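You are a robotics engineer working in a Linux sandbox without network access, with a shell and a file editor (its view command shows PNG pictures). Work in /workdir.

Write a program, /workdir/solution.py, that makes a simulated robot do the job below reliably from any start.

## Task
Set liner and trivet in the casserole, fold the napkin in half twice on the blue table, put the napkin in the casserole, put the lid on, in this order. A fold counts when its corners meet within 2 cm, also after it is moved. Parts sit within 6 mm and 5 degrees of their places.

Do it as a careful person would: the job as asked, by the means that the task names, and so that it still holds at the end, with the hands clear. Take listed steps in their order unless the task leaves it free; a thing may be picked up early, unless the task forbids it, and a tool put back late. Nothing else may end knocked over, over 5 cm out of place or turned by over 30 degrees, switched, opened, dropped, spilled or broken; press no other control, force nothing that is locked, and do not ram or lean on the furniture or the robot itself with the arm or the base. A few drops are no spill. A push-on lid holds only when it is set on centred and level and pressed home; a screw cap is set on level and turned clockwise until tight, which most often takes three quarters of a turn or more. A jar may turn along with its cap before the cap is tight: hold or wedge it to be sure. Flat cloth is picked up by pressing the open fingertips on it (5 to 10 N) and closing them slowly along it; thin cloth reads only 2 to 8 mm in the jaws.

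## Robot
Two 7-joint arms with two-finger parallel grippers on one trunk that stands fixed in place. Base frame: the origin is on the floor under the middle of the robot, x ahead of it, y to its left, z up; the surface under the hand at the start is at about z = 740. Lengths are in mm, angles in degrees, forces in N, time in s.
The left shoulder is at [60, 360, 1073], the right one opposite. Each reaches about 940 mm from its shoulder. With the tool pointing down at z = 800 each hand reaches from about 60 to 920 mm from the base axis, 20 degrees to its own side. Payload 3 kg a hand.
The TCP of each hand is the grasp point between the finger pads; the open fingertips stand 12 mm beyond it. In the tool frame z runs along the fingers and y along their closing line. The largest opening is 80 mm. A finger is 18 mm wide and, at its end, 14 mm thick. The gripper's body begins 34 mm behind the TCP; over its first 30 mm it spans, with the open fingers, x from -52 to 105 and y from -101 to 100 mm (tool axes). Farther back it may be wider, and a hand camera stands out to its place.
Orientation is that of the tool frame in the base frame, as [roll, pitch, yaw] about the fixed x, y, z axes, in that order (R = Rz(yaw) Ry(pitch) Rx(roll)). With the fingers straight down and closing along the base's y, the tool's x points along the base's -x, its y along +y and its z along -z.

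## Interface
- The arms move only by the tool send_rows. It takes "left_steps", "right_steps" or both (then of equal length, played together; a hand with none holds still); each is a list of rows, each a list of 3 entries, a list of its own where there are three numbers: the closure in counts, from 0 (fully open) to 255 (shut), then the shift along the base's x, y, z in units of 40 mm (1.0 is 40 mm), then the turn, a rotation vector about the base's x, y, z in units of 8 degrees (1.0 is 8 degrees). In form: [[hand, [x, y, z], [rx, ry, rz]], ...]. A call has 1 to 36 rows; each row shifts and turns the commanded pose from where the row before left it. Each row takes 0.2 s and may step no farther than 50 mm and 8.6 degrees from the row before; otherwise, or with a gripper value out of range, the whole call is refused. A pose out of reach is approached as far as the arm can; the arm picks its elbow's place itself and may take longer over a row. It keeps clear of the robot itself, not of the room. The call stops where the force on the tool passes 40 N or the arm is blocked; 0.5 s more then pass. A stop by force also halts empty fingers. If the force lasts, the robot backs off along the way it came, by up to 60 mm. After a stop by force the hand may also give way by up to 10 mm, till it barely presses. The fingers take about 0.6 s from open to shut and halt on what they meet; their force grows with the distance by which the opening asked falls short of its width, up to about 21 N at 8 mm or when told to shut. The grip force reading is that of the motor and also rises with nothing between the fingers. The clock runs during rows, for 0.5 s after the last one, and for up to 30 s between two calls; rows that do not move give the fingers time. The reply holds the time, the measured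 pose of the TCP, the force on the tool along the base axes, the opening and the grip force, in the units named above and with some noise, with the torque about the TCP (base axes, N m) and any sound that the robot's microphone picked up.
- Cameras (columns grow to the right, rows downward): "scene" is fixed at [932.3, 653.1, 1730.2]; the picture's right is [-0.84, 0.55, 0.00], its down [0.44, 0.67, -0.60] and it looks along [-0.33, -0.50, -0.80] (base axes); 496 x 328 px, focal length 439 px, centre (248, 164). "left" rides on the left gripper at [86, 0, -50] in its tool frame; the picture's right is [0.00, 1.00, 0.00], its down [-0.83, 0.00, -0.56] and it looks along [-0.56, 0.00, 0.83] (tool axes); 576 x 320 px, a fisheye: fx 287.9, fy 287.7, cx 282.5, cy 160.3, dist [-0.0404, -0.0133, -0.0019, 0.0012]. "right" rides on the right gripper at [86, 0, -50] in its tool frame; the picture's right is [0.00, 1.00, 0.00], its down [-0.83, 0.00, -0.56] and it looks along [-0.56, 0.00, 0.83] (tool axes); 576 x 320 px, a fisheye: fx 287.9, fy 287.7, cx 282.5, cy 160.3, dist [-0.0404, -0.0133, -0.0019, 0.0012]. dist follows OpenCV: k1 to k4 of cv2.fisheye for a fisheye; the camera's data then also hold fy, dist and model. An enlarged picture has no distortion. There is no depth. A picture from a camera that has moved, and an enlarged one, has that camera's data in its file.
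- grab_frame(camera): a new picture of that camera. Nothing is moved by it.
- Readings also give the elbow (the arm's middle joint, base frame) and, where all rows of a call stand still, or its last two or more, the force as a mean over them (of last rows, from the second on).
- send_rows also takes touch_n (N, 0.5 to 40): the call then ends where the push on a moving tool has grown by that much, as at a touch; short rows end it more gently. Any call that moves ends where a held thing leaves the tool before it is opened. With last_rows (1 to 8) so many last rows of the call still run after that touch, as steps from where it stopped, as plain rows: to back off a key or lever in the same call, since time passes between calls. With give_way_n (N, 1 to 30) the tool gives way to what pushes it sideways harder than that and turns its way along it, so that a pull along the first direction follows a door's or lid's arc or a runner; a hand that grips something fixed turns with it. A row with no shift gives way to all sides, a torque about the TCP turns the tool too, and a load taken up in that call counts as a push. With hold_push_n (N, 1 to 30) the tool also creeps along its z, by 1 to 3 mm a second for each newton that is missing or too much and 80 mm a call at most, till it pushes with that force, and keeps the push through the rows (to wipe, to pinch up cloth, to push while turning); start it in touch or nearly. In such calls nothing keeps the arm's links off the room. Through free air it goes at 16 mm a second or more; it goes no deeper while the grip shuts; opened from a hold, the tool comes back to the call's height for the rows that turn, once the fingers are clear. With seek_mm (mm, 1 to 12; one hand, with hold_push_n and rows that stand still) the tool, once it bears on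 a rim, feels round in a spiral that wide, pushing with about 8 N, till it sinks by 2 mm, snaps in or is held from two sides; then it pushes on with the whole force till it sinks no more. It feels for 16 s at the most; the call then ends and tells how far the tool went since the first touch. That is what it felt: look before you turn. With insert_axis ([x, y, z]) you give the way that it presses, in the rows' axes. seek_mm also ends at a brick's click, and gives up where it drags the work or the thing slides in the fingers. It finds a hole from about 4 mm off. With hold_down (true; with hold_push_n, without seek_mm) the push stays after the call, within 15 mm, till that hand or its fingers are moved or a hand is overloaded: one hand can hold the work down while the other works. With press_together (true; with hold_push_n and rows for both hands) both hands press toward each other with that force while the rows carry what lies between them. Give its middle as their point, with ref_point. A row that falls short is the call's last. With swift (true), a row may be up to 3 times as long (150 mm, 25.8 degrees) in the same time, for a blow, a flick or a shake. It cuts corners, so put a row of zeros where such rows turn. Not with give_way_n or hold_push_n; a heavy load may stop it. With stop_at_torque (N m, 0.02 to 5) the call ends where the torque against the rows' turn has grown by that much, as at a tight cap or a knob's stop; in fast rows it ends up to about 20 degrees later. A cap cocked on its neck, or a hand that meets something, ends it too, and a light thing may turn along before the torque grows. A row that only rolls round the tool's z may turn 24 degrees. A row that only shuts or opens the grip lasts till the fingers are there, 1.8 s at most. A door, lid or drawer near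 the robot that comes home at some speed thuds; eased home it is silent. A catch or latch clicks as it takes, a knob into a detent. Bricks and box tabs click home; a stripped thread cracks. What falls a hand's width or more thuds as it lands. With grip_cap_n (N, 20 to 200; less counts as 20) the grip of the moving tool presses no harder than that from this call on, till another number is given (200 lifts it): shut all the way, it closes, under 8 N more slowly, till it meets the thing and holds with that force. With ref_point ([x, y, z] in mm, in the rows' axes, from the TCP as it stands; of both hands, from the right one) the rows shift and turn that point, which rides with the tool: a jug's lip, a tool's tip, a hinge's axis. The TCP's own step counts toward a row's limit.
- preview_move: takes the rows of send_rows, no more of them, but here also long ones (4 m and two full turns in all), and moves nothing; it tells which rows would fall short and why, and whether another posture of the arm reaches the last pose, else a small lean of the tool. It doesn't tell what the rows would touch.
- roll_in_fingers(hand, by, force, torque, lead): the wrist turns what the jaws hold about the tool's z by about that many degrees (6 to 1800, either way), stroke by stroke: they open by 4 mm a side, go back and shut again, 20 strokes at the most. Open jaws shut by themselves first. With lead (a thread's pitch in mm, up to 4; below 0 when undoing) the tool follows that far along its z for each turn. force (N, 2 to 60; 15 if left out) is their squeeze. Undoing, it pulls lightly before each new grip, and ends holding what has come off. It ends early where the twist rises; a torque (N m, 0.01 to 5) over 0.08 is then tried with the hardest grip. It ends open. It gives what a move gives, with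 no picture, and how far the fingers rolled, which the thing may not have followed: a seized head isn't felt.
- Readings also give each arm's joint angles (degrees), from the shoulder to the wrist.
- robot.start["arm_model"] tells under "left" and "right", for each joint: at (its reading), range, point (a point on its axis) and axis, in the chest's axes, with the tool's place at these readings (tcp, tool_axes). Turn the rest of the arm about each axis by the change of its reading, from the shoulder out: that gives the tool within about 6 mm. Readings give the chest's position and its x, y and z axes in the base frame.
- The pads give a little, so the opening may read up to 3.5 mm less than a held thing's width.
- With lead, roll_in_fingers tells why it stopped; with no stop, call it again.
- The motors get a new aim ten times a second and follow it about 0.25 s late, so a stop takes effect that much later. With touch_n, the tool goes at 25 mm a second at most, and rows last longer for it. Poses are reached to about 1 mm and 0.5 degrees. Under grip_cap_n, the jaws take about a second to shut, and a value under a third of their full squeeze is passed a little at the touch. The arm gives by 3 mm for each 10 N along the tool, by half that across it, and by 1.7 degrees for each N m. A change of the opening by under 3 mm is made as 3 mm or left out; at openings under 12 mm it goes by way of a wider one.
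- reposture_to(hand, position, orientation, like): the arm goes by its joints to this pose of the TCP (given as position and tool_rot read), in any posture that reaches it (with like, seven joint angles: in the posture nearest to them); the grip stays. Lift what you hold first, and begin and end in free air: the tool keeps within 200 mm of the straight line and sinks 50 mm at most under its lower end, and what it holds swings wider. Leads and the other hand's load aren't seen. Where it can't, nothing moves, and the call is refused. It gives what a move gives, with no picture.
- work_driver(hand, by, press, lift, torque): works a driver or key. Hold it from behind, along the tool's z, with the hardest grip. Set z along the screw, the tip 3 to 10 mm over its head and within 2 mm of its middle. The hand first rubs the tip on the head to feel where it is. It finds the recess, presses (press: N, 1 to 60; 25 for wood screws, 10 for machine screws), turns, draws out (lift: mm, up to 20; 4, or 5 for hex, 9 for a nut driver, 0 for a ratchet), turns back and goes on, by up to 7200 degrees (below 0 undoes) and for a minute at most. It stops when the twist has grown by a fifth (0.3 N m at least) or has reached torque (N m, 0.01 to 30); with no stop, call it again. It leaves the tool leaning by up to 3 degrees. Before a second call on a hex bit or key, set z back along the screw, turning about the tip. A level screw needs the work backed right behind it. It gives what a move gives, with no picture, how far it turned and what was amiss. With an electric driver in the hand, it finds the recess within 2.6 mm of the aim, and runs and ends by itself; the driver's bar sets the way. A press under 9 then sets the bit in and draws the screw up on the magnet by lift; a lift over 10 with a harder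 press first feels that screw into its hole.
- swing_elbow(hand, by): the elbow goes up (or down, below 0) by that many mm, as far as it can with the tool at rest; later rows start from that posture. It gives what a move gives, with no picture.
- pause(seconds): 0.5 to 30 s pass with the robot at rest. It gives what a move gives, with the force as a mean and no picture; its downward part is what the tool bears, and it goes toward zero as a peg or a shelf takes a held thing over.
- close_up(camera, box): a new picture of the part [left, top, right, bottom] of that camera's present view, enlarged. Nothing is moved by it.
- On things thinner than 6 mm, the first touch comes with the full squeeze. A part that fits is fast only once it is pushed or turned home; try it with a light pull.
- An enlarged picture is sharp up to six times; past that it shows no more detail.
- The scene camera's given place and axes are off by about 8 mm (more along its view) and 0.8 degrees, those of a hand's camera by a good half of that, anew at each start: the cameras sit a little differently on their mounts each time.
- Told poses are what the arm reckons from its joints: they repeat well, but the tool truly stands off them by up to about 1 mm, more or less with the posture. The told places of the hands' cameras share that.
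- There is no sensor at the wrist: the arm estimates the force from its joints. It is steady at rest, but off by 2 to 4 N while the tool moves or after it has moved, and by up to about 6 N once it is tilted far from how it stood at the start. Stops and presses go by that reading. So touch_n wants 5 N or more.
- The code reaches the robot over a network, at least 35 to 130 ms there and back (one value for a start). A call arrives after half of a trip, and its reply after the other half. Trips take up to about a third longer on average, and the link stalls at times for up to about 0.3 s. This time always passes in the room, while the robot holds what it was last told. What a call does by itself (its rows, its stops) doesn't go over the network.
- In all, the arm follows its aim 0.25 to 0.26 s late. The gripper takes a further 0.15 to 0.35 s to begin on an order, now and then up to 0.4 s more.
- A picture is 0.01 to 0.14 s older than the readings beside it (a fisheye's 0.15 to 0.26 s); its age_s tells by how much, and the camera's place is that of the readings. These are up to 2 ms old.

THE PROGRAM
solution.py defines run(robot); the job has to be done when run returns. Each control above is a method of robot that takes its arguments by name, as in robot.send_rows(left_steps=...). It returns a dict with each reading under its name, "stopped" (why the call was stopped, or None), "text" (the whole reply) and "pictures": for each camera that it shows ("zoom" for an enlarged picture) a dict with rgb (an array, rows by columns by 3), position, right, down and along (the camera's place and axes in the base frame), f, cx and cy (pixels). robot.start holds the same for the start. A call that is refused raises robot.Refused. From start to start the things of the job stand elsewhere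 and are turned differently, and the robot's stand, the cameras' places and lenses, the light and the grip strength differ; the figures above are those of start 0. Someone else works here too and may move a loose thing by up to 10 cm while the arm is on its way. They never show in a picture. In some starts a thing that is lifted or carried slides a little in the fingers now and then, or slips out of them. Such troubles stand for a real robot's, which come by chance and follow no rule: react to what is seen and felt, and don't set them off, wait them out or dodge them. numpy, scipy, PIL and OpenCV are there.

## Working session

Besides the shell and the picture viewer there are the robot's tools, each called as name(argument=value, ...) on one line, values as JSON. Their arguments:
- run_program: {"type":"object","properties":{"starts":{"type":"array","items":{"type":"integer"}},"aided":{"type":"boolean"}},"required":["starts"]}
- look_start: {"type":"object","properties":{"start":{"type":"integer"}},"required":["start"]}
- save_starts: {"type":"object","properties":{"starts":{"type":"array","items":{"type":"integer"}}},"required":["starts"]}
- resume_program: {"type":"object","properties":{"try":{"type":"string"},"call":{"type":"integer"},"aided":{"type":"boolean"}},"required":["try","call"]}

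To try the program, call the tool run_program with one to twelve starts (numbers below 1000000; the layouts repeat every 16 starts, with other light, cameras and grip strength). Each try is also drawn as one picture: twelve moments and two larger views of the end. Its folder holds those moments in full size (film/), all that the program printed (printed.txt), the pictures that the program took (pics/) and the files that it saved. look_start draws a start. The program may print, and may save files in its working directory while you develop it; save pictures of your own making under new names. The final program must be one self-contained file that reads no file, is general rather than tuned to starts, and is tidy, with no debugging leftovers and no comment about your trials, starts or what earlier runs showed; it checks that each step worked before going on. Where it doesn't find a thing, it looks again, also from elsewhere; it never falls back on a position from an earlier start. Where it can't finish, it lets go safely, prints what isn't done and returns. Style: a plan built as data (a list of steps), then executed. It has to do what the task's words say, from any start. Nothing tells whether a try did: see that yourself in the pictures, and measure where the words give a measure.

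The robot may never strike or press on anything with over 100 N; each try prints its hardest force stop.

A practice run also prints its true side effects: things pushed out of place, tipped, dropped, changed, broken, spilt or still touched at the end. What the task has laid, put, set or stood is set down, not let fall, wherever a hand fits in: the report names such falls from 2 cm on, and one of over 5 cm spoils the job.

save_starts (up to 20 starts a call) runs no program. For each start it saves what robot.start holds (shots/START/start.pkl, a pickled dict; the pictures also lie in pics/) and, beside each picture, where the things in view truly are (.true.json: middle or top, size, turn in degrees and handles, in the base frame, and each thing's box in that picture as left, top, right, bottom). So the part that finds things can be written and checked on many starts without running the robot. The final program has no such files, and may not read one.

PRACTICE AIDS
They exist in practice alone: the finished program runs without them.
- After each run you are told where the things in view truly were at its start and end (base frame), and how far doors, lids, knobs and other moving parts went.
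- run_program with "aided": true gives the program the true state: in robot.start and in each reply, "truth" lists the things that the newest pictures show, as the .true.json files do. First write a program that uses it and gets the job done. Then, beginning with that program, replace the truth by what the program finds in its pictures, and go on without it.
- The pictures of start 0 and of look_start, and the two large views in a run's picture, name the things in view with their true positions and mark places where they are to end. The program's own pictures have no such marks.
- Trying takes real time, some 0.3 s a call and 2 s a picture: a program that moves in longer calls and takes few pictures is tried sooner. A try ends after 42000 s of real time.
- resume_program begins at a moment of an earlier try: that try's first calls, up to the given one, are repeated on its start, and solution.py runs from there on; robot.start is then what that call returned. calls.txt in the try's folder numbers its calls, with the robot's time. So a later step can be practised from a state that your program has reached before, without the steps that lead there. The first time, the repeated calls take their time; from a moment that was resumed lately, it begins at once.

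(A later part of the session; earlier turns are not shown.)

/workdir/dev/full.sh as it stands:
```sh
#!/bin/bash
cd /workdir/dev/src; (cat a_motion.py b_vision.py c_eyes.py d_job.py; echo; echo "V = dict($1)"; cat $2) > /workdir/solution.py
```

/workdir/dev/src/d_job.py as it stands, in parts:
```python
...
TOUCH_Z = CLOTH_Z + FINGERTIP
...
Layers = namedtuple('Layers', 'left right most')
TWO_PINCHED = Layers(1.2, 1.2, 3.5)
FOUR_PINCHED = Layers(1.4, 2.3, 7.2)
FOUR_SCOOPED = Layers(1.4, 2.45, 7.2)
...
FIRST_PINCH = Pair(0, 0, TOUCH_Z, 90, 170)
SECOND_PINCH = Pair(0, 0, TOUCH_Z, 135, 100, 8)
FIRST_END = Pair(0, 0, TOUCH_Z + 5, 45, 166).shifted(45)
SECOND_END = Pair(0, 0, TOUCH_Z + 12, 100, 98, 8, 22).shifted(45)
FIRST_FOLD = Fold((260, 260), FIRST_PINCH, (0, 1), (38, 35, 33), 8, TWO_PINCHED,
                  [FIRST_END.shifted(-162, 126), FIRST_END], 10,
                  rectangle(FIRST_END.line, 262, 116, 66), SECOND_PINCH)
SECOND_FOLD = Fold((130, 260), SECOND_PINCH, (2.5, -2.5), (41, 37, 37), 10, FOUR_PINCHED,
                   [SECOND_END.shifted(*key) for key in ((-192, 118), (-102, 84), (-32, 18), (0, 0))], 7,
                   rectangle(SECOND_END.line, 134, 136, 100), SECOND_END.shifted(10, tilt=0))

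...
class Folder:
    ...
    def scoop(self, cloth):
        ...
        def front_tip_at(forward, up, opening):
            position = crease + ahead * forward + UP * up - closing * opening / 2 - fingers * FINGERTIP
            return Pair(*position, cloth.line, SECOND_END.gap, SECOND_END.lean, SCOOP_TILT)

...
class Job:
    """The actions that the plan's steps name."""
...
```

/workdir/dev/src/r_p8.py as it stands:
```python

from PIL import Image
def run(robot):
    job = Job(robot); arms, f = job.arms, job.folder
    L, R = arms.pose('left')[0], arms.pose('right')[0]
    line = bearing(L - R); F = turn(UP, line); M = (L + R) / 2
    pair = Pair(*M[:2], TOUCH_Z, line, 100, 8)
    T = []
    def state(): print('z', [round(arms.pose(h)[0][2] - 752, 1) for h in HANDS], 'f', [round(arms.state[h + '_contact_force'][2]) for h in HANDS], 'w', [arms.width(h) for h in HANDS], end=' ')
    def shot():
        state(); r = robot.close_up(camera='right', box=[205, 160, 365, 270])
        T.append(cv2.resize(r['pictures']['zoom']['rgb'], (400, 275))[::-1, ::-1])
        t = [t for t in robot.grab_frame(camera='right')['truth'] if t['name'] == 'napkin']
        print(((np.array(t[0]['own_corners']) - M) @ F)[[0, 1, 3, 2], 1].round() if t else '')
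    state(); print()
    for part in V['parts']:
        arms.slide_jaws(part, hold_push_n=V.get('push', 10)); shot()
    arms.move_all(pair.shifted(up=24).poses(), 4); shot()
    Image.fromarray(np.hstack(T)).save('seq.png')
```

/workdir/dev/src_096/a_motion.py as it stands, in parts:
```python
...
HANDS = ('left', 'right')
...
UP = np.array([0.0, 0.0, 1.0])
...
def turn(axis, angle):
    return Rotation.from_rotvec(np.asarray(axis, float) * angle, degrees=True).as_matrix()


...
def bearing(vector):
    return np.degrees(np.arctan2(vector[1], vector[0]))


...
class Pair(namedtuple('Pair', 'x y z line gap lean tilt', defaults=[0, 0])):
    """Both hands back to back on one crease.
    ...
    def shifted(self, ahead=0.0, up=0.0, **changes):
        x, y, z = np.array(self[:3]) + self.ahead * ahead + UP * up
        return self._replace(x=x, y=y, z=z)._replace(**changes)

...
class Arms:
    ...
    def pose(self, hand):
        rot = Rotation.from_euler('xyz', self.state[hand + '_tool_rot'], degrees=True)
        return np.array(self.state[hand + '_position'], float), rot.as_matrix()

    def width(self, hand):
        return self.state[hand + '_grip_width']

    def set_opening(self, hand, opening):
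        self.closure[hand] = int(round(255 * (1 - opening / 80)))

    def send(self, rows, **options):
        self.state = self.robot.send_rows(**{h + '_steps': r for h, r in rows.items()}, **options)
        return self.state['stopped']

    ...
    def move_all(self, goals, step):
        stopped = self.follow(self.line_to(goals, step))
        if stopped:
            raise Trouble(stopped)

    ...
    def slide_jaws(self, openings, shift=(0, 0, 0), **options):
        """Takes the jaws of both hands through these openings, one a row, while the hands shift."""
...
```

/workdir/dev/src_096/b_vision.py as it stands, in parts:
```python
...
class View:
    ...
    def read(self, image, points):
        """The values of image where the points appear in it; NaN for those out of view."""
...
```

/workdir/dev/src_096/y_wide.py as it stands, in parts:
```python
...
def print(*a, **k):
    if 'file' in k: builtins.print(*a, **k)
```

resume_program(try="096_start3015", call=172, aided=true)

```text
start 3015: the program ran to its end; ended at 308 s after 10 calls; force stops 0; side effects: roti cloth is still touched; picture: runs/112_start3015/film.png
truly, at the start (base frame, mm): casserole middle [624.0, -67.0, 768.0], turned -89.0 degrees; steel liner middle [652.0, -337.0, 767.0], turned -5.0 degrees; steel trivet middle [688.0, 542.0, 750.0], turned 50.0 degrees; napkin middle [620.0, 238.0, 741.0], its own corners [[484.0, 358.0, 741.0], [505.0, 100.0, 743.0], [756.0, 117.0, 743.0], [742.0, 375.0, 742.0]], 100% lying open; blue table top [800.0, 100.0, 740.0], turned -90.0 degrees; casserole top [624.0, -67.0, 756.0], turned -89.0 degrees; casserole lid middle [902.0, 143.0, 763.0], turned 88.0 degrees
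truly, at the end (base frame, mm): casserole middle [625.0, -67.0, 768.0], turned -90.0 degrees; steel liner middle [626.0, -67.0, 775.0], turned -7.0 degrees; steel trivet middle [627.0, -65.0, 762.0], turned 52.0 degrees; napkin middle [592.0, 232.0, 827.0], its own corners [[641.0, 199.0, 764.0], [637.0, 197.0, 763.0], [634.0, 190.0, 766.0], [643.0, 195.0, 770.0]], 6% lying open; blue table top [800.0, 100.0, 740.0], turned -90.0 degrees; casserole lid middle [902.0, 143.0, 763.0], turned 88.0 degrees
[5.0, 5.2] [-110  113 -111  113] [2.5, 2.7] [-107  111 -106  110] z [24. 23. 30. 26.]
```

resume_program(try="096_start3006", call=188, aided=true)

```text
start 3006: the program ran to its end; ended at 342 s after 10 calls; force stops 0; side effects: roti cloth is still touched; picture: runs/113_start3006/film.png
truly, at the start (base frame, mm): casserole middle [563.0, -42.0, 768.0], turned -86.0 degrees; steel liner middle [593.0, -367.0, 767.0], turned 60.0 degrees; steel trivet middle [511.0, 587.0, 750.0], turned 79.0 degrees; napkin middle [545.0, 233.0, 741.0], its own corners [[408.0, 352.0, 741.0], [431.0, 94.0, 742.0], [682.0, 113.0, 743.0], [666.0, 371.0, 742.0]], 100% lying open; blue table top [750.0, 100.0, 740.0], turned -90.0 degrees; casserole top [563.0, -42.0, 756.0], turned -86.0 degrees; casserole lid middle [882.0, 107.0, 763.0], turned -92.0 degrees
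truly, at the end (base frame, mm): casserole middle [563.0, -42.0, 768.0], turned -86.0 degrees; steel liner middle [565.0, -43.0, 775.0], turned 60.0 degrees; steel trivet middle [563.0, -42.0, 762.0], turned 83.0 degrees; napkin middle [540.0, 273.0, 822.0], its own corners [[558.0, 266.0, 741.0], [541.0, 240.0, 741.0], [588.0, 220.0, 769.0], [608.0, 240.0, 774.0]], 10% lying open; blue table top [750.0, 100.0, 740.0], turned -90.0 degrees; casserole lid middle [882.0, 107.0, 763.0], turned -92.0 degrees
[3.4, 1.9] [-122  124 -112  113] [3.4, 1.9] [-120  121 -108  111] z [ 1.  1. 34. 29.]
```

resume_program(try="096_start3008", call=213, aided=true)

```text
start 3008: the program ran to its end; ended at 368 s after 10 calls; force stops 0; side effects: roti cloth is still touched; picture: runs/114_start3008/film.png
truly, at the start (base frame, mm): casserole middle [498.0, -149.0, 768.0], turned -96.0 degrees; steel liner middle [669.0, -461.0, 767.0], turned -122.0 degrees; steel trivet middle [554.0, 423.0, 750.0], turned 29.0 degrees; napkin middle [500.0, 133.0, 741.0], its own corners [[367.0, 257.0, 741.0], [380.0, -2.0, 742.0], [632.0, 8.0, 743.0], [626.0, 267.0, 742.0]], 100% lying open; blue table top [700.0, 0.0, 740.0], turned -90.0 degrees; casserole top [498.0, -149.0, 756.0], turned -96.0 degrees; casserole lid middle [856.0, 51.0, 763.0], turned -134.0 degrees
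truly, at the end (base frame, mm): casserole middle [497.0, -149.0, 768.0], turned -96.0 degrees; steel liner middle [496.0, -149.0, 775.0], turned -125.0 degrees; steel trivet middle [496.0, -150.0, 762.0], turned 29.0 degrees; napkin middle [515.0, 189.0, 828.0], its own corners [[562.0, 150.0, 766.0], [550.0, 144.0, 764.0], [550.0, 137.0, 768.0], [570.0, 154.0, 772.0]], 6% lying open; blue table top [700.0, 0.0, 740.0], turned -90.0 degrees; casserole lid middle [856.0, 51.0, 763.0], turned -134.0 degrees
[3.3, 3.0] [-113  112 -113  109] [3.2, 2.8] [-107  111 -108  109] z [26. 24. 32. 28.]
```

resume_program(try="096_start3011", call=180, aided=true)

```text
start 3011: the program ran to its end; ended at 315 s after 10 calls; force stops 0; side effects: roti cloth is still touched; picture: runs/115_start3011/film.png
truly, at the start (base frame, mm): casserole middle [482.0, -195.0, 768.0], turned -89.0 degrees; steel liner middle [469.0, -516.0, 767.0], turned 132.0 degrees; steel trivet middle [603.0, 375.0, 750.0], turned 15.0 degrees; napkin middle [520.0, 88.0, 741.0], its own corners [[384.0, 208.0, 741.0], [405.0, -50.0, 743.0], [656.0, -33.0, 743.0], [642.0, 225.0, 742.0]], 100% lying open; blue table top [700.0, -50.0, 740.0], turned -90.0 degrees; casserole top [482.0, -195.0, 756.0], turned -89.0 degrees; casserole lid middle [850.0, -39.0, 763.0], turned 21.0 degrees
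truly, at the end (base frame, mm): casserole middle [482.0, -195.0, 768.0], turned -89.0 degrees; steel liner middle [483.0, -194.0, 775.0], turned 127.0 degrees; steel trivet middle [484.0, -192.0, 762.0], turned 14.0 degrees; napkin middle [525.0, 148.0, 823.0], its own corners [[544.0, 131.0, 741.0], [539.0, 120.0, 740.0], [571.0, 97.0, 767.0], [591.0, 114.0, 773.0]], 9% lying open; blue table top [700.0, -50.0, 740.0], turned -90.0 degrees; casserole lid middle [850.0, -39.0, 763.0], turned 21.0 degrees
[3.7, 1.9] [-121  123 -111  111] [3.5, 1.8] [-118  122 -108  110] z [ 1.  0. 33. 27.]
```

```bash
cd /workdir/dev; ./full.sh 'trials=[dict(x=x,push=p) for x,p in ((12,10),(12,10),(12,5),(16,10),(20,10),(24,10),(28,10),(12,20),(12,10),(9,10),(6,10),(12,10),(16,10))]' r_p7.py
```

```text
(no output)
```

resume_program(try="096_start3006", call=187, aided=true)

```text
start 3006: the program ran to its end; ended at 480 s after 119 calls; force stops 0; side effects: none; picture: runs/116_start3006/film.png
truly, at the start (base frame, mm): casserole middle [563.0, -42.0, 768.0], turned -86.0 degrees; steel liner middle [593.0, -367.0, 767.0], turned 60.0 degrees; steel trivet middle [511.0, 587.0, 750.0], turned 79.0 degrees; napkin middle [545.0, 233.0, 741.0], its own corners [[408.0, 352.0, 741.0], [431.0, 94.0, 742.0], [682.0, 113.0, 743.0], [666.0, 371.0, 742.0]], 100% lying open; blue table top [750.0, 100.0, 740.0], turned -90.0 degrees; casserole top [563.0, -42.0, 756.0], turned -86.0 degrees; casserole lid middle [882.0, 107.0, 763.0], turned -92.0 degrees
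truly, at the end (base frame, mm): casserole middle [563.0, -42.0, 768.0], turned -86.0 degrees; steel liner middle [565.0, -43.0, 775.0], turned 60.0 degrees; steel trivet middle [563.0, -42.0, 762.0], turned 83.0 degrees; napkin middle [540.0, 253.0, 741.0], its own corners [[677.0, 281.0, 741.0], [477.0, 128.0, 741.0], [482.0, 126.0, 743.0], [679.0, 280.0, 743.0]], 52% lying open; blue table top [750.0, 100.0, 740.0], turned -90.0 degrees; casserole lid middle [882.0, 107.0, 763.0], turned -92.0 degrees
12 10 | at 13.6 -4.0 2.5 off 5 span 259 258 drawn 18 23
12 10 | at 13.4 -4.0 2.5 off 5 span 258 257 drawn 25 25
12 5 | at 12.9 -3.7 2.8 off 4 span 257 256 drawn 25 24
16 10 | at 18.0 -4.0 2.3 off 4 span 254 254 drawn 24 26
20 10 | at 21.3 -3.4 2.5 off 4 span 254 254 drawn 25 27
24 10 | at 25.7 -4.5 2.4 off 4 span 254 253 drawn 27 28
28 10 | at 29.3 -3.9 2.3 off 4 span 254 254 drawn 26 28
12 20 | at 13.7 -5.3 2.1 off 4 span 253 252 drawn 23 23
12 10 | at 13.1 -4.5 2.4 off 4 span 254 252 drawn 23 25
9 10 | at 10.8 -4.5 2.3 off 3 span 252 251 drawn 22 23
6 10 | at 7.9 -4.5 2.2 off 4 span 252 249 drawn 23 23
12 10 | at 14.0 -4.1 2.3 off 4 span 250 247 drawn 23 23
16 10 | at 17.6 -4.2 2.6 off 3 span 249 247 drawn 23 23
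```

resume_program(try="096_start3011", call=179, aided=true)

```text
start 3011: the program ran to its end; ended at 446 s after 119 calls; force stops 0; side effects: none; picture: runs/117_start3011/film.png
truly, at the start (base frame, mm): casserole middle [482.0, -195.0, 768.0], turned -89.0 degrees; steel liner middle [469.0, -516.0, 767.0], turned 132.0 degrees; steel trivet middle [603.0, 375.0, 750.0], turned 15.0 degrees; napkin middle [520.0, 88.0, 741.0], its own corners [[384.0, 208.0, 741.0], [405.0, -50.0, 743.0], [656.0, -33.0, 743.0], [642.0, 225.0, 742.0]], 100% lying open; blue table top [700.0, -50.0, 740.0], turned -90.0 degrees; casserole top [482.0, -195.0, 756.0], turned -89.0 degrees; casserole lid middle [850.0, -39.0, 763.0], turned 21.0 degrees
truly, at the end (base frame, mm): casserole middle [482.0, -195.0, 768.0], turned -89.0 degrees; steel liner middle [483.0, -194.0, 775.0], turned 127.0 degrees; steel trivet middle [484.0, -192.0, 762.0], turned 14.0 degrees; napkin middle [520.0, 121.0, 741.0], its own corners [[656.0, 155.0, 741.0], [462.0, -6.0, 741.0], [467.0, -8.0, 743.0], [656.0, 151.0, 743.0]], 52% lying open; blue table top [700.0, -50.0, 740.0], turned -90.0 degrees; casserole lid middle [850.0, -39.0, 763.0], turned 21.0 degrees
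12 10 | at 13.4 -4.2 3.0 off 5 span 259 259 drawn 18 24
12 10 | at 13.3 -3.7 2.7 off 6 span 260 255 drawn 18 22
12 5 | at 12.3 -2.7 3.1 off 6 span 259 255 drawn 16 24
16 10 | at 16.5 -4.0 2.9 off 7 span 259 253 drawn 23 24
20 10 | at 20.9 -4.2 2.8 off 6 span 259 253 drawn 26 26
24 10 | at 25.0 -3.6 2.8 off 5 span 258 252 drawn 27 28
28 10 | at 29.5 -4.3 2.7 off 5 span 255 250 drawn 25 26
12 20 | at 12.7 -5.3 2.8 off 5 span 254 250 drawn 21 23
12 10 | at 13.5 -3.6 3.0 off 4 span 254 250 drawn 23 24
9 10 | at 10.7 -4.3 2.9 off 4 span 253 250 drawn 22 23
6 10 | at 6.5 -3.9 2.7 off 4 span 253 250 drawn 21 25
12 10 | at 12.4 -3.9 2.9 off 4 span 253 248 drawn 22 23
16 10 | at 17.3 -3.4 3.0 off 4 span 251 246 drawn 23 23
```

```bash
cd /workdir/dev; cat > src/r_p9.py <<'E'

from PIL import Image
def run(robot):
    v = dict(along=0, aim=0, gap=100, leans=(8, 8), push=10, o=41); v.update(V)
    job = Job(robot); arms, f = job.arms, job.folder
    L, R = arms.pose('left')[0], arms.pose('right')[0]
    line = bearing(L - R); F = turn(UP, line); M = (L + R) / 2 + F @ [v['along'], v['aim'], 0]
    def poses(up): return {h: Pair(*M[:2], TOUCH_Z + up, line, v['gap'], lean).poses()[h] for h, lean in zip(HANDS, v['leans'])}
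    T = []; out = []
    def own():
        for cam in ('right', 'scene', 'left'):
            for t in robot.grab_frame(camera=cam)['truth']:
                if t['name'] == 'napkin': return np.array(t['own_corners'])
    def shot():
        r = robot.close_up(camera='right', box=[205, 160, 365, 270])
        T.append(cv2.resize(r['pictures']['zoom']['rgb'], (400, 275))[::-1, ::-1])
        out.extend([[arms.width(h) for h in HANDS], ((own() - M) @ F)[[0, 1, 3, 2], 1].round().astype(int)])
    for h in HANDS: arms.set_opening(h, v['o'])
    arms.move_all(poses(7), 2)
    arms.slide_jaws([v['o']] * 8, hold_push_n=v['push'])
    ops = [*range(v['o'] - 4, 12, -4), 0, 0, 0]
    for left, right in v.get('parts', [(ops, ops)]):
        rows = {h: [[int(round(255 * (1 - o / 80))), [0, 0, 0], [0, 0, 0]] for o in ops] for h, ops in zip(HANDS, (left, right))}
        arms.send(rows, hold_push_n=v['push']); shot()
    for h in HANDS: arms.set_opening(h, 0)
    arms.move_all(poses(24), 4); shot()
    arms.move_all(poses(140), 10); robot.pause(seconds=1)
    print(*out, 'z', own()[[0, 1, 3, 2], 2] - 740)
    Image.fromarray(np.hstack(T)).save('seq.png')
E
./full.sh 'along=2,gap=90,leans=(14,14)' r_p9.py
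```

```text
(no output)
```

resume_program(try="096_start3006", call=187, aided=true)

```text
start 3006: the program ran to its end; ended at 340 s after 12 calls; force stops 0; side effects: roti cloth is still touched; picture: runs/118_start3006/film.png
truly, at the start (base frame, mm): casserole middle [563.0, -42.0, 768.0], turned -86.0 degrees; steel liner middle [593.0, -367.0, 767.0], turned 60.0 degrees; steel trivet middle [511.0, 587.0, 750.0], turned 79.0 degrees; napkin middle [545.0, 233.0, 741.0], its own corners [[408.0, 352.0, 741.0], [431.0, 94.0, 742.0], [682.0, 113.0, 743.0], [666.0, 371.0, 742.0]], 100% lying open; blue table top [750.0, 100.0, 740.0], turned -90.0 degrees; casserole top [563.0, -42.0, 756.0], turned -86.0 degrees; casserole lid middle [882.0, 107.0, 763.0], turned -92.0 degrees
truly, at the end (base frame, mm): casserole middle [563.0, -42.0, 768.0], turned -86.0 degrees; steel liner middle [565.0, -43.0, 775.0], turned 60.0 degrees; steel trivet middle [563.0, -42.0, 762.0], turned 83.0 degrees; napkin middle [546.0, 258.0, 827.0], its own corners [[594.0, 224.0, 761.0], [582.0, 216.0, 764.0], [587.0, 203.0, 773.0], [605.0, 219.0, 779.0]], 7% lying open; blue table top [750.0, 100.0, 740.0], turned -90.0 degrees; casserole lid middle [882.0, 107.0, 763.0], turned -92.0 degrees
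[4.0, 3.4] [-113  112 -105  112] [3.6, 2.5] [-104  110  -93  107] z [21. 24. 39. 33.]
```

resume_program(try="096_start3011", call=179, aided=true)

```text
start 3011: the program ran to its end; ended at 316 s after 12 calls; force stops 0; side effects: roti cloth is still touched; picture: runs/119_start3011/film.png
truly, at the start (base frame, mm): casserole middle [482.0, -195.0, 768.0], turned -89.0 degrees; steel liner middle [469.0, -516.0, 767.0], turned 132.0 degrees; steel trivet middle [603.0, 375.0, 750.0], turned 15.0 degrees; napkin middle [520.0, 88.0, 741.0], its own corners [[384.0, 208.0, 741.0], [405.0, -50.0, 743.0], [656.0, -33.0, 743.0], [642.0, 225.0, 742.0]], 100% lying open; blue table top [700.0, -50.0, 740.0], turned -90.0 degrees; casserole top [482.0, -195.0, 756.0], turned -89.0 degrees; casserole lid middle [850.0, -39.0, 763.0], turned 21.0 degrees
truly, at the end (base frame, mm): casserole middle [482.0, -195.0, 768.0], turned -89.0 degrees; steel liner middle [483.0, -194.0, 775.0], turned 127.0 degrees; steel trivet middle [484.0, -192.0, 762.0], turned 14.0 degrees; napkin middle [529.0, 133.0, 826.0], its own corners [[581.0, 100.0, 766.0], [560.0, 85.0, 765.0], [557.0, 76.0, 769.0], [587.0, 98.0, 773.0]], 6% lying open; blue table top [700.0, -50.0, 740.0], turned -90.0 degrees; casserole lid middle [850.0, -39.0, 763.0], turned 21.0 degrees
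[4.0, 2.2] [-115  111 -112  109] [3.9, 2.1] [-110  111 -106  110] z [26. 25. 33. 29.]
```

```bash
cd /workdir/dev; sed -i 's/^    for h in HANDS: arms.set_opening(h, v\[.o.\])$/    if v["o"] != 41: arms.grip(HANDS, 50); arms.grip(HANDS, v["o"])\n&/' src/r_p9.py; ./full.sh 'along=2,gap=90,leans=(14,14),o=38,aim=1.5' r_p9.py
```

```text
(no output)
```

resume_program(try="096_start3006", call=187, aided=true)

```text
start 3006: the program ran to its end; ended at 343 s after 14 calls; force stops 0; side effects: roti cloth is still touched; picture: runs/120_start3006/film.png
truly, at the start (base frame, mm): casserole middle [563.0, -42.0, 768.0], turned -86.0 degrees; steel liner middle [593.0, -367.0, 767.0], turned 60.0 degrees; steel trivet middle [511.0, 587.0, 750.0], turned 79.0 degrees; napkin middle [545.0, 233.0, 741.0], its own corners [[408.0, 352.0, 741.0], [431.0, 94.0, 742.0], [682.0, 113.0, 743.0], [666.0, 371.0, 742.0]], 100% lying open; blue table top [750.0, 100.0, 740.0], turned -90.0 degrees; casserole top [563.0, -42.0, 756.0], turned -86.0 degrees; casserole lid middle [882.0, 107.0, 763.0], turned -92.0 degrees
truly, at the end (base frame, mm): casserole middle [563.0, -42.0, 768.0], turned -86.0 degrees; steel liner middle [565.0, -43.0, 775.0], turned 60.0 degrees; steel trivet middle [563.0, -42.0, 762.0], turned 83.0 degrees; napkin middle [543.0, 257.0, 827.0], its own corners [[591.0, 220.0, 764.0], [575.0, 202.0, 770.0], [573.0, 196.0, 772.0], [599.0, 225.0, 770.0]], 7% lying open; blue table top [750.0, 100.0, 740.0], turned -90.0 degrees; casserole lid middle [882.0, 107.0, 763.0], turned -92.0 degrees
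[4.0, 2.3] [-115  113 -115  112] [3.6, 2.3] [-105  111 -106  111] z [24. 30. 30. 32.]
```

resume_program(try="096_start3011", call=179, aided=true)

```text
start 3011: the program ran to its end; ended at 319 s after 14 calls; force stops 0; side effects: roti cloth is still touched; picture: runs/121_start3011/film.png
truly, at the start (base frame, mm): casserole middle [482.0, -195.0, 768.0], turned -89.0 degrees; steel liner middle [469.0, -516.0, 767.0], turned 132.0 degrees; steel trivet middle [603.0, 375.0, 750.0], turned 15.0 degrees; napkin middle [520.0, 88.0, 741.0], its own corners [[384.0, 208.0, 741.0], [405.0, -50.0, 743.0], [656.0, -33.0, 743.0], [642.0, 225.0, 742.0]], 100% lying open; blue table top [700.0, -50.0, 740.0], turned -90.0 degrees; casserole top [482.0, -195.0, 756.0], turned -89.0 degrees; casserole lid middle [850.0, -39.0, 763.0], turned 21.0 degrees
truly, at the end (base frame, mm): casserole middle [482.0, -195.0, 768.0], turned -89.0 degrees; steel liner middle [483.0, -194.0, 775.0], turned 127.0 degrees; steel trivet middle [484.0, -192.0, 762.0], turned 14.0 degrees; napkin middle [528.0, 134.0, 826.0], its own corners [[580.0, 99.0, 766.0], [560.0, 86.0, 766.0], [558.0, 77.0, 769.0], [586.0, 101.0, 770.0]], 6% lying open; blue table top [700.0, -50.0, 740.0], turned -90.0 degrees; casserole lid middle [850.0, -39.0, 763.0], turned 21.0 degrees
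[3.5, 2.2] [-114  110 -114  109] [3.4, 2.1] [-110  111 -109  109] z [26. 26. 30. 29.]
```

```bash
cd /workdir/dev; python3 - <<'E'
p='src/d_job.py'; s=open(p).read()
s=s.replace("SECOND_PINCH = Pair(0, 0, TOUCH_Z, 135, 100, 8)","SECOND_PINCH = Pair(0, 0, TOUCH_Z, 135, 90, 14)")
s=s.replace("SECOND_END = Pair(0, 0, TOUCH_Z + 12, 100, 98, 8, 22).shifted(45)\n","SECOND_END = Pair(0, 0, TOUCH_Z + 12, 100, 89, 14, 22).shifted(45)\nSCOOP = Pair(0, 0, TOUCH_Z + 12, 100, 98, 8).shifted(55)\n")
s=s.replace("(2.5, -2.5), (41, 37, 37), 10, FOUR_PINCHED","(4.5, -1), (38, 35, 41), 10, FOUR_PINCHED")
s=s.replace("SECOND_END.shifted(10, tilt=0))","SCOOP)").replace("SECOND_END.gap, SECOND_END.lean","SCOOP.gap, SCOOP.lean")
s=s.replace("FOUR_PINCHED = Layers(1.4, 2.3, 7.2)","FOUR_PINCHED = Layers(1.4, 1.4, 7.2)")
open(p,'w').write(s)
E
./build.sh dev
```

```text
1386 /workdir/solution.py
```

run_program(starts=[3006,3008,3011,3015,158,159,181,20004,178,177,169,176], aided=true)

```text
start 3006: the program ran to its end; ended at 413 s after 260 calls; force stops 0; side effects: none; picture: runs/122_start3006/film.png
truly, at the start (base frame, mm): casserole middle [563.0, -42.0, 768.0], turned -86.0 degrees; steel liner middle [593.0, -367.0, 767.0], turned 60.0 degrees; steel trivet middle [511.0, 587.0, 750.0], turned 79.0 degrees; napkin middle [545.0, 233.0, 741.0], its own corners [[408.0, 352.0, 741.0], [431.0, 94.0, 742.0], [682.0, 113.0, 743.0], [666.0, 371.0, 742.0]], 100% lying open; blue table top [750.0, 100.0, 740.0], turned -90.0 degrees; casserole top [563.0, -42.0, 756.0], turned -86.0 degrees; casserole lid middle [882.0, 107.0, 763.0], turned -92.0 degrees
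truly, at the end (base frame, mm): casserole middle [563.0, -42.0, 768.0], turned -86.0 degrees; steel liner middle [565.0, -43.0, 775.0], turned 60.0 degrees; steel trivet middle [566.0, -42.0, 762.0], turned 81.0 degrees; napkin middle [531.0, 265.0, 745.0], its own corners [[619.0, 250.0, 743.0], [614.0, 251.0, 741.0], [591.0, 199.0, 741.0], [599.0, 206.0, 743.0]], 29% lying open; blue table top [750.0, 100.0, 740.0], turned -90.0 degrees; casserole top [563.0, -42.0, 756.0], turned -86.0 degrees; casserole lid middle [882.0, 107.0, 763.0], turned -92.0 degrees
fold the napkin in half again: the corners do not meet
fold the napkin in half again: the napkin does not lie as it should for this fold
fold the napkin in half again: the napkin does not lie as it should for this fold
fold the napkin in half again: the napkin does not lie as it should for this fold
fold the napkin in half again: the napkin does not lie as it should for this fold
fold the napkin in half again: the napkin does not lie as it should for this fold
fold the napkin in half again: the napkin does not lie as it should for this fold
fold the napkin in half again: the napkin does not lie as it should for this fold
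fold the napkin in half again: the napkin does not lie as it should for this fold
fold the napkin in half again: the napkin does not lie as it should for this fold
Not done: fold the napkin in half again; put the napkin in the casserole; put the lid on

start 3008: the program ran to its end; ended at 726 s after 401 calls; force stops 0; side effects: none; picture: runs/122_start3008/film.png
truly, at the start (base frame, mm): casserole middle [498.0, -149.0, 768.0], turned -96.0 degrees; steel liner middle [669.0, -461.0, 767.0], turned -122.0 degrees; steel trivet middle [554.0, 423.0, 750.0], turned 29.0 degrees; napkin middle [500.0, 133.0, 741.0], its own corners [[367.0, 257.0, 741.0], [380.0, -2.0, 742.0], [632.0, 8.0, 743.0], [626.0, 267.0, 742.0]], 100% lying open; blue table top [700.0, 0.0, 740.0], turned -90.0 degrees; casserole top [498.0, -149.0, 756.0], turned -96.0 degrees; casserole lid middle [856.0, 51.0, 763.0], turned -134.0 degrees
truly, at the end (base frame, mm): casserole middle [497.0, -149.0, 768.0], turned -96.0 degrees; blue table top [700.0, 0.0, 740.0], turned -90.0 degrees; casserole lid middle [496.0, -149.0, 817.0], turned -135.0 degrees
set the liner in the casserole: the liner caught on the way down
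set the liner in the casserole: the liner has been moved
set the liner in the casserole: stopped in row 16 (right hand): the held thing left the tool; the commanded pose is now the measured one
put the napkin in the casserole: the fingers did not get the whole crease
Done.

start 3011: the program ran to its end; ended at 484 s after 263 calls; force stops 0; side effects: none; picture: runs/122_start3011/film.png
truly, at the start (base frame, mm): casserole middle [482.0, -195.0, 768.0], turned -89.0 degrees; steel liner middle [469.0, -516.0, 767.0], turned 132.0 degrees; steel trivet middle [603.0, 375.0, 750.0], turned 15.0 degrees; napkin middle [520.0, 88.0, 741.0], its own corners [[384.0, 208.0, 741.0], [405.0, -50.0, 743.0], [656.0, -33.0, 743.0], [642.0, 225.0, 742.0]], 100% lying open; blue table top [700.0, -50.0, 740.0], turned -90.0 degrees; casserole top [482.0, -195.0, 756.0], turned -89.0 degrees; casserole lid middle [850.0, -39.0, 763.0], turned 21.0 degrees
truly, at the end (base frame, mm): casserole middle [482.0, -195.0, 768.0], turned -89.0 degrees; steel liner middle [483.0, -196.0, 775.0], turned 130.0 degrees; steel trivet middle [484.0, -193.0, 762.0], turned 14.0 degrees; blue table top [700.0, -50.0, 740.0], turned -90.0 degrees; casserole lid middle [484.0, -197.0, 817.0], turned 21.0 degrees
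Done.

start 3015: the program ran to its end; ended at 261 s after 166 calls; force stops 0; side effects: none; picture: runs/122_start3015/film.png
truly, at the start (base frame, mm): casserole middle [624.0, -67.0, 768.0], turned -89.0 degrees; steel liner middle [652.0, -337.0, 767.0], turned -5.0 degrees; steel trivet middle [688.0, 542.0, 750.0], turned 50.0 degrees; napkin middle [620.0, 238.0, 741.0], its own corners [[484.0, 358.0, 741.0], [505.0, 100.0, 743.0], [756.0, 117.0, 743.0], [742.0, 375.0, 742.0]], 100% lying open; blue table top [800.0, 100.0, 740.0], turned -90.0 degrees; casserole top [624.0, -67.0, 756.0], turned -89.0 degrees; casserole lid middle [902.0, 143.0, 763.0], turned 88.0 degrees
truly, at the end (base frame, mm): casserole middle [623.0, -67.0, 768.0], turned -89.0 degrees; steel liner middle [624.0, -66.0, 775.0], turned -7.0 degrees; steel trivet middle [624.0, -65.0, 762.0], turned 53.0 degrees; napkin middle [618.0, 264.0, 742.0], its own corners [[495.0, 386.0, 741.0], [515.0, 127.0, 743.0], [740.0, 143.0, 743.0], [726.0, 401.0, 742.0]], 91% lying open; blue table top [800.0, 100.0, 740.0], turned -90.0 degrees; casserole top [623.0, -67.0, 756.0], turned -89.0 degrees; casserole lid middle [902.0, 143.0, 763.0], turned 88.0 degrees
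fold the napkin in half: stopped in row 4 (left hand): the held thing left the tool; the commanded pose is now the measured one
fold the napkin in half: the napkin does not lie as it should for this fold
fold the napkin in half: the napkin does not lie as it should for this fold
fold the napkin in half: the napkin does not lie as it should for this fold
fold the napkin in half: the napkin does not lie as it should for this fold
fold the napkin in half: the napkin does not lie as it should for this fold
Not done: fold the napkin in half; fold the napkin in half again; put the napkin in the casserole; put the lid on

start 158: the program ran to its end; ended at 565 s after 298 calls; force stops 0; side effects: none; picture: runs/122_start158/film.png
truly, at the start (base frame, mm): casserole middle [563.0, -42.0, 768.0], turned -86.0 degrees; steel liner middle [593.0, -367.0, 767.0], turned 60.0 degrees; steel trivet middle [511.0, 587.0, 750.0], turned 79.0 degrees; napkin middle [545.0, 233.0, 741.0], its own corners [[408.0, 352.0, 741.0], [431.0, 94.0, 742.0], [682.0, 113.0, 743.0], [666.0, 371.0, 742.0]], 100% lying open; blue table top [750.0, 100.0, 740.0], turned -90.0 degrees; casserole top [563.0, -42.0, 756.0], turned -86.0 degrees; casserole lid middle [882.0, 107.0, 763.0], turned -92.0 degrees
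truly, at the end (base frame, mm): casserole middle [563.0, -43.0, 768.0], turned -86.0 degrees; steel liner middle [565.0, -42.0, 775.0], turned 60.0 degrees; blue table top [750.0, 100.0, 740.0], turned -90.0 degrees; casserole lid middle [566.0, -42.0, 817.0], turned -93.0 degrees
put the napkin in the casserole: the fingers did not get the whole crease
Done.

start 159: the program ran to its end; ended at 612 s after 331 calls; force stops 0; side effects: none; picture: runs/122_start159/film.png
truly, at the start (base frame, mm): casserole middle [499.0, -134.0, 768.0], turned 11.0 degrees; steel liner middle [487.0, -423.0, 767.0], turned 179.0 degrees; steel trivet middle [630.0, 499.0, 750.0], turned 116.0 degrees; napkin middle [520.0, 188.0, 741.0], its own corners [[384.0, 308.0, 741.0], [405.0, 50.0, 743.0], [656.0, 67.0, 743.0], [642.0, 325.0, 742.0]], 100% lying open; blue table top [700.0, 50.0, 740.0], turned -90.0 degrees; casserole top [499.0, -134.0, 756.0], turned 11.0 degrees; casserole lid middle [850.0, 70.0, 763.0], turned 177.0 degrees
truly, at the end (base frame, mm): casserole middle [499.0, -134.0, 768.0], turned 11.0 degrees; steel liner middle [500.0, -134.0, 775.0], turned 178.0 degrees; blue table top [700.0, 50.0, 740.0], turned -90.0 degrees; casserole lid middle [500.0, -133.0, 817.0], turned 177.0 degrees
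put the napkin in the casserole: the fingers did not get the whole crease
put the napkin in the casserole: the fingers did not get the whole crease
Done.

start 181: the program ran to its end; ended at 577 s after 326 calls; force stops 1, the hardest at 40 N; side effects: none; picture: runs/122_start181/film.png
truly, at the start (base frame, mm): casserole middle [504.0, -244.0, 768.0], turned 90.0 degrees; steel liner middle [544.0, -521.0, 767.0], turned -10.0 degrees; steel trivet middle [439.0, 422.0, 750.0], turned -20.0 degrees; napkin middle [520.0, 88.0, 741.0], its own corners [[384.0, 208.0, 741.0], [405.0, -50.0, 743.0], [656.0, -33.0, 743.0], [642.0, 225.0, 742.0]], 100% lying open; blue table top [700.0, -50.0, 740.0], turned -90.0 degrees; casserole top [504.0, -244.0, 756.0], turned 90.0 degrees; casserole lid middle [821.0, 22.0, 763.0], turned -107.0 degrees
truly, at the end (base frame, mm): casserole middle [507.0, -244.0, 768.0], turned 90.0 degrees; steel liner middle [506.0, -244.0, 775.0], turned -8.0 degrees; steel trivet middle [507.0, -243.0, 762.0], turned -23.0 degrees; napkin middle [510.0, -247.0, 759.0], its own corners [[553.0, -324.0, 759.0], [554.0, -320.0, 758.0], [538.0, -326.0, 757.0], [549.0, -327.0, 761.0]], 27% lying open; blue table top [700.0, -50.0, 740.0], turned -90.0 degrees; casserole lid middle [507.0, -244.0, 817.0], turned -106.0 degrees
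set the liner in the casserole: the liner has been moved
put the napkin in the casserole: the fingers did not get the whole crease
Done.

start 20004: the program ran to its end; ended at 555 s after 300 calls; force stops 0; side effects: none; picture: runs/122_start20004/film.png
truly, at the start (base frame, mm): casserole middle [492.0, -195.0, 768.0], turned -94.0 degrees; steel liner middle [550.0, -504.0, 767.0], turned 64.0 degrees; steel trivet middle [501.0, 405.0, 750.0], turned -61.0 degrees; napkin middle [520.0, 88.0, 741.0], its own corners [[384.0, 208.0, 741.0], [405.0, -50.0, 743.0], [656.0, -33.0, 743.0], [642.0, 225.0, 742.0]], 100% lying open; blue table top [700.0, -50.0, 740.0], turned -90.0 degrees; casserole top [492.0, -195.0, 756.0], turned -94.0 degrees; casserole lid middle [867.0, 42.0, 763.0], turned 65.0 degrees
truly, at the end (base frame, mm): casserole middle [492.0, -194.0, 768.0], turned -94.0 degrees; blue table top [700.0, -50.0, 740.0], turned -90.0 degrees; casserole lid middle [494.0, -193.0, 817.0], turned 65.0 degrees
Done.

start 178: the program ran to its end; ended at 561 s after 308 calls; force stops 0; side effects: none; picture: runs/122_start178/film.png
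truly, at the start (base frame, mm): casserole middle [496.0, -159.0, 768.0], turned -91.0 degrees; steel liner middle [523.0, -466.0, 767.0], turned -34.0 degrees; steel trivet middle [578.0, 430.0, 750.0], turned -170.0 degrees; napkin middle [520.0, 138.0, 741.0], its own corners [[384.0, 258.0, 741.0], [405.0, 0.0, 743.0], [656.0, 17.0, 743.0], [642.0, 275.0, 742.0]], 100% lying open; blue table top [700.0, 0.0, 740.0], turned -90.0 degrees; casserole top [496.0, -159.0, 756.0], turned -91.0 degrees; casserole lid middle [844.0, 65.0, 763.0], turned 87.0 degrees
truly, at the end (base frame, mm): casserole middle [496.0, -159.0, 768.0], turned -91.0 degrees; steel liner middle [496.0, -159.0, 775.0], turned -38.0 degrees; steel trivet middle [497.0, -160.0, 762.0], turned -172.0 degrees; napkin middle [492.0, -164.0, 759.0], its own corners [[535.0, -241.0, 759.0], [535.0, -237.0, 758.0], [529.0, -240.0, 757.0], [534.0, -241.0, 761.0]], 27% lying open; blue table top [700.0, 0.0, 740.0], turned -90.0 degrees; casserole lid middle [497.0, -158.0, 817.0], turned 87.0 degrees
put the lid on: the lid has been moved
Done.

start 177: the program ran to its end; ended at 511 s after 286 calls; force stops 0; side effects: none; picture: runs/122_start177/film.png
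truly, at the start (base frame, mm): casserole middle [540.0, -216.0, 768.0], turned -106.0 degrees; steel liner middle [477.0, -517.0, 767.0], turned -87.0 degrees; steel trivet middle [647.0, 397.0, 750.0], turned 77.0 degrees; napkin middle [520.0, 88.0, 741.0], its own corners [[384.0, 208.0, 741.0], [405.0, -50.0, 743.0], [656.0, -33.0, 743.0], [642.0, 225.0, 742.0]], 100% lying open; blue table top [700.0, -50.0, 740.0], turned -90.0 degrees; casserole top [540.0, -216.0, 756.0], turned -106.0 degrees; casserole lid middle [857.0, 0.0, 763.0], turned 103.0 degrees
truly, at the end (base frame, mm): casserole middle [539.0, -216.0, 768.0], turned -106.0 degrees; steel liner middle [541.0, -217.0, 775.0], turned -85.0 degrees; steel trivet middle [541.0, -215.0, 762.0], turned 79.0 degrees; blue table top [700.0, -50.0, 740.0], turned -90.0 degrees; casserole lid middle [542.0, -217.0, 817.0], turned 103.0 degrees
set the trivet in the liner: the trivet has been moved
Done.

start 169: the program ran to its end; ended at 553 s after 291 calls; force stops 0; side effects: none; picture: runs/122_start169/film.png
truly, at the start (base frame, mm): casserole middle [550.0, -176.0, 768.0], turned 177.0 degrees; steel liner middle [523.0, -487.0, 767.0], turned -179.0 degrees; steel trivet middle [671.0, 474.0, 750.0], turned 165.0 degrees; napkin middle [570.0, 138.0, 741.0], its own corners [[434.0, 258.0, 741.0], [455.0, 0.0, 743.0], [706.0, 17.0, 743.0], [692.0, 275.0, 742.0]], 100% lying open; blue table top [750.0, 0.0, 740.0], turned -90.0 degrees; casserole top [550.0, -176.0, 756.0], turned 177.0 degrees; casserole lid middle [912.0, -101.0, 763.0], turned 67.0 degrees
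truly, at the end (base frame, mm): casserole middle [550.0, -176.0, 768.0], turned 177.0 degrees; steel liner middle [551.0, -176.0, 775.0], turned -177.0 degrees; steel trivet middle [551.0, -174.0, 762.0], turned 163.0 degrees; blue table top [750.0, 0.0, 740.0], turned -90.0 degrees; casserole lid middle [551.0, -177.0, 817.0], turned 67.0 degrees
Done.

start 176: the program ran to its end; ended at 566 s after 313 calls; force stops 0; side effects: none; picture: runs/122_start176/film.png
truly, at the start (base frame, mm): casserole middle [498.0, -149.0, 768.0], turned -96.0 degrees; steel liner middle [669.0, -461.0, 767.0], turned -122.0 degrees; steel trivet middle [554.0, 423.0, 750.0], turned 29.0 degrees; napkin middle [500.0, 133.0, 741.0], its own corners [[367.0, 257.0, 741.0], [380.0, -2.0, 742.0], [632.0, 8.0, 743.0], [626.0, 267.0, 742.0]], 100% lying open; blue table top [700.0, 0.0, 740.0], turned -90.0 degrees; casserole top [498.0, -149.0, 756.0], turned -96.0 degrees; casserole lid middle [856.0, 51.0, 763.0], turned -134.0 degrees
truly, at the end (base frame, mm): casserole middle [497.0, -149.0, 768.0], turned -96.0 degrees; blue table top [700.0, 0.0, 740.0], turned -90.0 degrees; casserole lid middle [499.0, -149.0, 817.0], turned -135.0 degrees
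set the liner in the casserole: the liner has been moved
fold the napkin in half again: the pinch did not gather all layers evenly
Done.
```

```bash
cd /workdir/dev; python3 fs.py 122; grep -h "STOP\|SHORT\|REFUSED" ../runs/122_*/log.txt | cut -c1-150 | head
```

```text
158: e-59,-57 l1,-1 [126,123,106,112] w[3.8,2.2] d[18,22,23,23] r[3.8,2.2] 124x128 S16[[6,1],[-6,12],[-6,7]] r[2.2,2.2] !! 127x130 S16[[6,2],[-5,13],[-4,5]] | sc[2.2,2.6] r[2.2,2.6] 124x127 S13[[4,1],[-4,11],[-2,4]]
159: e-58,-56 l1,0 [121,126,109,114] w[3.5,2.1] d[20,18,22,18] r[3.5,2.1] 124x128 S15[[5,1],[-6,12],[-4,5]] r[2.4,2.4] !! 127x130 S15[[5,1],[-6,12],[-4,4]] r[2.2,2.3] !! 127x129 S16[[3,2],[-6,14],[0,0]] | sc[3.7,3.1] r[3.6,3.1] 124x125 S9[[-1,2],[-4,7],[-1,2]]
169: e-59,-56 l-1,-2 [124,126,110,110] w[2.4,2.2] d[18,21,20,21] r[2.4,2.2] 125x128 S14[[4,4],[-6,12],[-5,4]] | sc[2.1,2.5] r[2.1,2.5] 125x126 S11[[1,3],[-4,9],[-3,1]]
176: e-59,-56 l-1,-2 [116,131,110,115] w[3.8,1.9] d[21,17,19,17] !! e-70,-57 l-21,-3 [131,122,108,114] w[2.2,2.2] d[18,10,21,26] r[2.2,2.2] 128x121 S46[[37,-23],[1,6],[11,-16]] | sc[2.9,3.5] r[2.9,3.2] 133x123 S45[[37,-25],[11,-11],[8,-14]]
177: e-58,-56 l0,-2 [128,124,106,111] w[2.3,2.3] d[20,21,24,21] r[2.3,2.3] 124x128 S14[[3,6],[-6,12],[-5,5]] | sc[2.3,4] r[2.3,4] 124x126 S9[[2,2],[-3,5],[-5,3]]
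178: e-60,-57 l-3,0 [117,128,108,111] w[2.2,2.2] d[19,18,22,21] r[2.2,2.2] 129x127 S18[[2,11],[-6,16],[-1,1]] | sc[2.2,2.9] r[2.2,2.9] 125x124 S7[[4,1],[0,6],[0,1]]
181: e-59,-57 l1,1 [126,130,106,110] w[3.4,2.1] d[19,20,20,23] r[3.4,2.1] 123x129 S18[[4,1],[-8,15],[-6,5]] r[2.1,2.3] !! 126x131 S18[[4,1],[-8,15],[-8,6]] | sc[2.1,2.6] r[2.1,2.6] 123x126 S17[[4,0],[-7,14],[-4,3]]
3006: e-60,-59 l1,0 [122,122,112,116] w[2.5,1.7] d[13,11,20,18] r[2.5,1.7] 128x127 S58[[1,5],[-46,37],[-40,28]] !! !! !! !! !! !! !! !! !! !!
3008: e-55,-58 l-1,1 [129,128,104,113] w[2.2,1.9] d[27,18,27,18] r[2.1,1.9] 125x128 S28[[18,2],[3,10],[-10,3]] r[2.8,2.4] !! 128x128 S21[[17,-1],[3,8],[-4,0]] | sc[2.8,3.2] r[2.8,3.1] 124x125 S21[[19,-4],[5,2],[-2,-1]]
3011: e-60,-57 l1,-2 [124,130,108,108] w[2.2,2] d[18,20,20,22] r[2.2,1.9] 126x128 S21[[6,4],[-9,18],[-6,5]] | sc[2.1,2.8] r[2.1,2.8] 122x127 S26[[3,2],[-16,20],[-11,10]]
3015:
20004: e-60,-58 l0,0 [128,130,110,110] w[4.1,2] d[18,21,19,21] r[4.1,2] 124x129 S13[[4,2],[-6,11],[-6,3]] | sc[2.4,2.7] r[2.4,2.7] 126x127 S12[[2,3],[-6,10],[-4,4]]
  162 #120    STOP stopped in row 1 (right hand): the force on the tool passed its limit at 40 N (the readings are [599, -78, 1106] [394, -247, 811] [
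  339 #206    REFUSED reposture_to left [519. 202. 900.] it found no way there; nothing moved
  238 #155    STOP stopped in row 16 (right hand): the held thing left the tool [607, 8, 1105] [517, -425, 885] [9, 28, 24, 77, 9, 88, -64] [-5, 5, -3
  232 #145    STOP stopped in row 4 (left hand): the held thing left the tool [613, 350, 761] [624, 180, 761] [-61, 63, 61, 118, -76, 53, -40] [41, 70
```

```bash
cd /workdir/dev; cp src_096/d_job.py src/d_job.py; sed -i 's/(2.5, -2.5), (41, 37, 37), 10, FOUR_PINCHED/(0, -2.5), (41, 37), 10, FOUR_PINCHED/; s/^FOUR_PINCHED = Layers(1.4, 2.3, 7.2)/FOUR_PINCHED = Layers(1.4, 2.1, 7.2)/' src/d_job.py; grep -A6 "== fold the napkin in half$" ../runs/122_start3015/log.txt | cut -c1-200 | tail -2;  grep -B1 -A6 "STOP" ../runs/122_start3015/log.txt | grep -v posture| cut -c1-200; for d in 081_start181 083_start20004 069_start158 069_start159 089_start181 089_start20004; do echo $d $(sed -n '/in half again/,$p' ../runs/$d/log.txt | grep -m2 extent | cut -c6-120); done; sed -i 's/round(arms.pose(h)\[0\]\[2\] - 752, 1)/float(round(arms.pose(h)[0][2] - 752, 1))/' src/r_p8.py; ./full.sh 'parts=[[37,33,29],[25,21],[17,13],[0,0,0]]' r_p8.py
```

```text
  197 #130  slid [-2.  29.9]
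  201 #132    posture left [ 619.  214. 1058.] [ 35.  12. -14. 106. -23.  74. -60.] [ 189.  293. 1366.] dt 2.4
  220 #142  extent [126 128  42] w [37.6 38.2] True
  232 #145    STOP stopped in row 4 (left hand): the held thing left the tool [613, 350, 761] [624, 180, 761] [-61, 63, 61, 118, -76, 53, -40] [41, 70, 5, 52, -5, 58, -48]
  237 #147 !! trouble
  250 #153  cloth [619. 265.] line 93.7 256x225 box [-131.  129. -116.  116.] own [[129,116],[-131,113],[-129,-113],[129,-116]] S 346 top 19.0
  250 #153 !! trouble
081_start181 #194 extent [128 134 18] w [41.1 41.1] True #201 extent [119 127 98 114] w [4.2 8.8] drawn [32 20 31 21]
083_start20004 #200 extent [127 132 16] w [41.1 40.8] True #207 extent [136 108 114 110] w [8.5 3.1] drawn [22 22 33 23]
069_start158 #183 extent [126 137 18] w [41.6 41. ] True #190 extent [114 122 98 112] w [4.2 2.9] drawn [29 24 29 24]
069_start159 #203 extent [128 132 16] w [40.8 41. ] True #210 extent [118 126 108 112] w [3.5 2.6] drawn [20 14 20 18]
089_start181 #194 extent [125 133 20] w [41.1 41.1] True #201 extent [128 124 104 114] w [3.6 8.8] drawn [20 18 30 20]
089_start20004 #216 extent [128 138 20] w [40.8 41.1] True #222 extent [124 126 99 114] w [3.7 2.7] drawn [33 20 34 20]
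```

resume_program(try="069_start158", call=184, aided=true)

```text
start 158: the program ran to its end; ended at 329 s after 16 calls; force stops 0; side effects: roti cloth is still touched; picture: runs/123_start158/film.png
truly, at the start (base frame, mm): casserole middle [563.0, -42.0, 768.0], turned -86.0 degrees; steel liner middle [593.0, -367.0, 767.0], turned 60.0 degrees; steel trivet middle [511.0, 587.0, 750.0], turned 79.0 degrees; napkin middle [545.0, 233.0, 741.0], its own corners [[408.0, 352.0, 741.0], [431.0, 94.0, 742.0], [682.0, 113.0, 743.0], [666.0, 371.0, 742.0]], 100% lying open; blue table top [750.0, 100.0, 740.0], turned -90.0 degrees; casserole top [563.0, -42.0, 756.0], turned -86.0 degrees; casserole lid middle [882.0, 107.0, 763.0], turned -92.0 degrees
truly, at the end (base frame, mm): casserole middle [563.0, -42.0, 768.0], turned -86.0 degrees; steel liner middle [564.0, -42.0, 775.0], turned 60.0 degrees; steel trivet middle [564.0, -41.0, 762.0], turned 81.0 degrees; napkin middle [541.0, 259.0, 747.0], its own corners [[657.0, 282.0, 742.0], [505.0, 143.0, 741.0], [509.0, 140.0, 744.0], [660.0, 280.0, 743.0]], 43% lying open; blue table top [750.0, 100.0, 740.0], turned -90.0 degrees; casserole top [563.0, -42.0, 756.0], turned -86.0 degrees; casserole lid middle [882.0, 107.0, 763.0], turned -92.0 degrees
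z [2.4, 3.0] f [9, 10] w [41.6, 41.0] 
z [2.4, 2.7] f [10, 10] w [28.2, 28.8] [-120.  127. -120.  125.]
z [2.4, 2.8] f [10, 10] w [19.8, 20.5] [-116.  122. -116.  121.]
z [2.5, 2.8] f [10, 9] w [12.5, 12.2] [-112.  118. -112.  117.]
z [2.5, 3.0] f [10, 11] w [4.8, 7.0] [-112.  115. -110.  114.]
z [26.4, 25.0] f [0, -2] w [4.5, 2.9] [-95. 110. -96. 110.]
```

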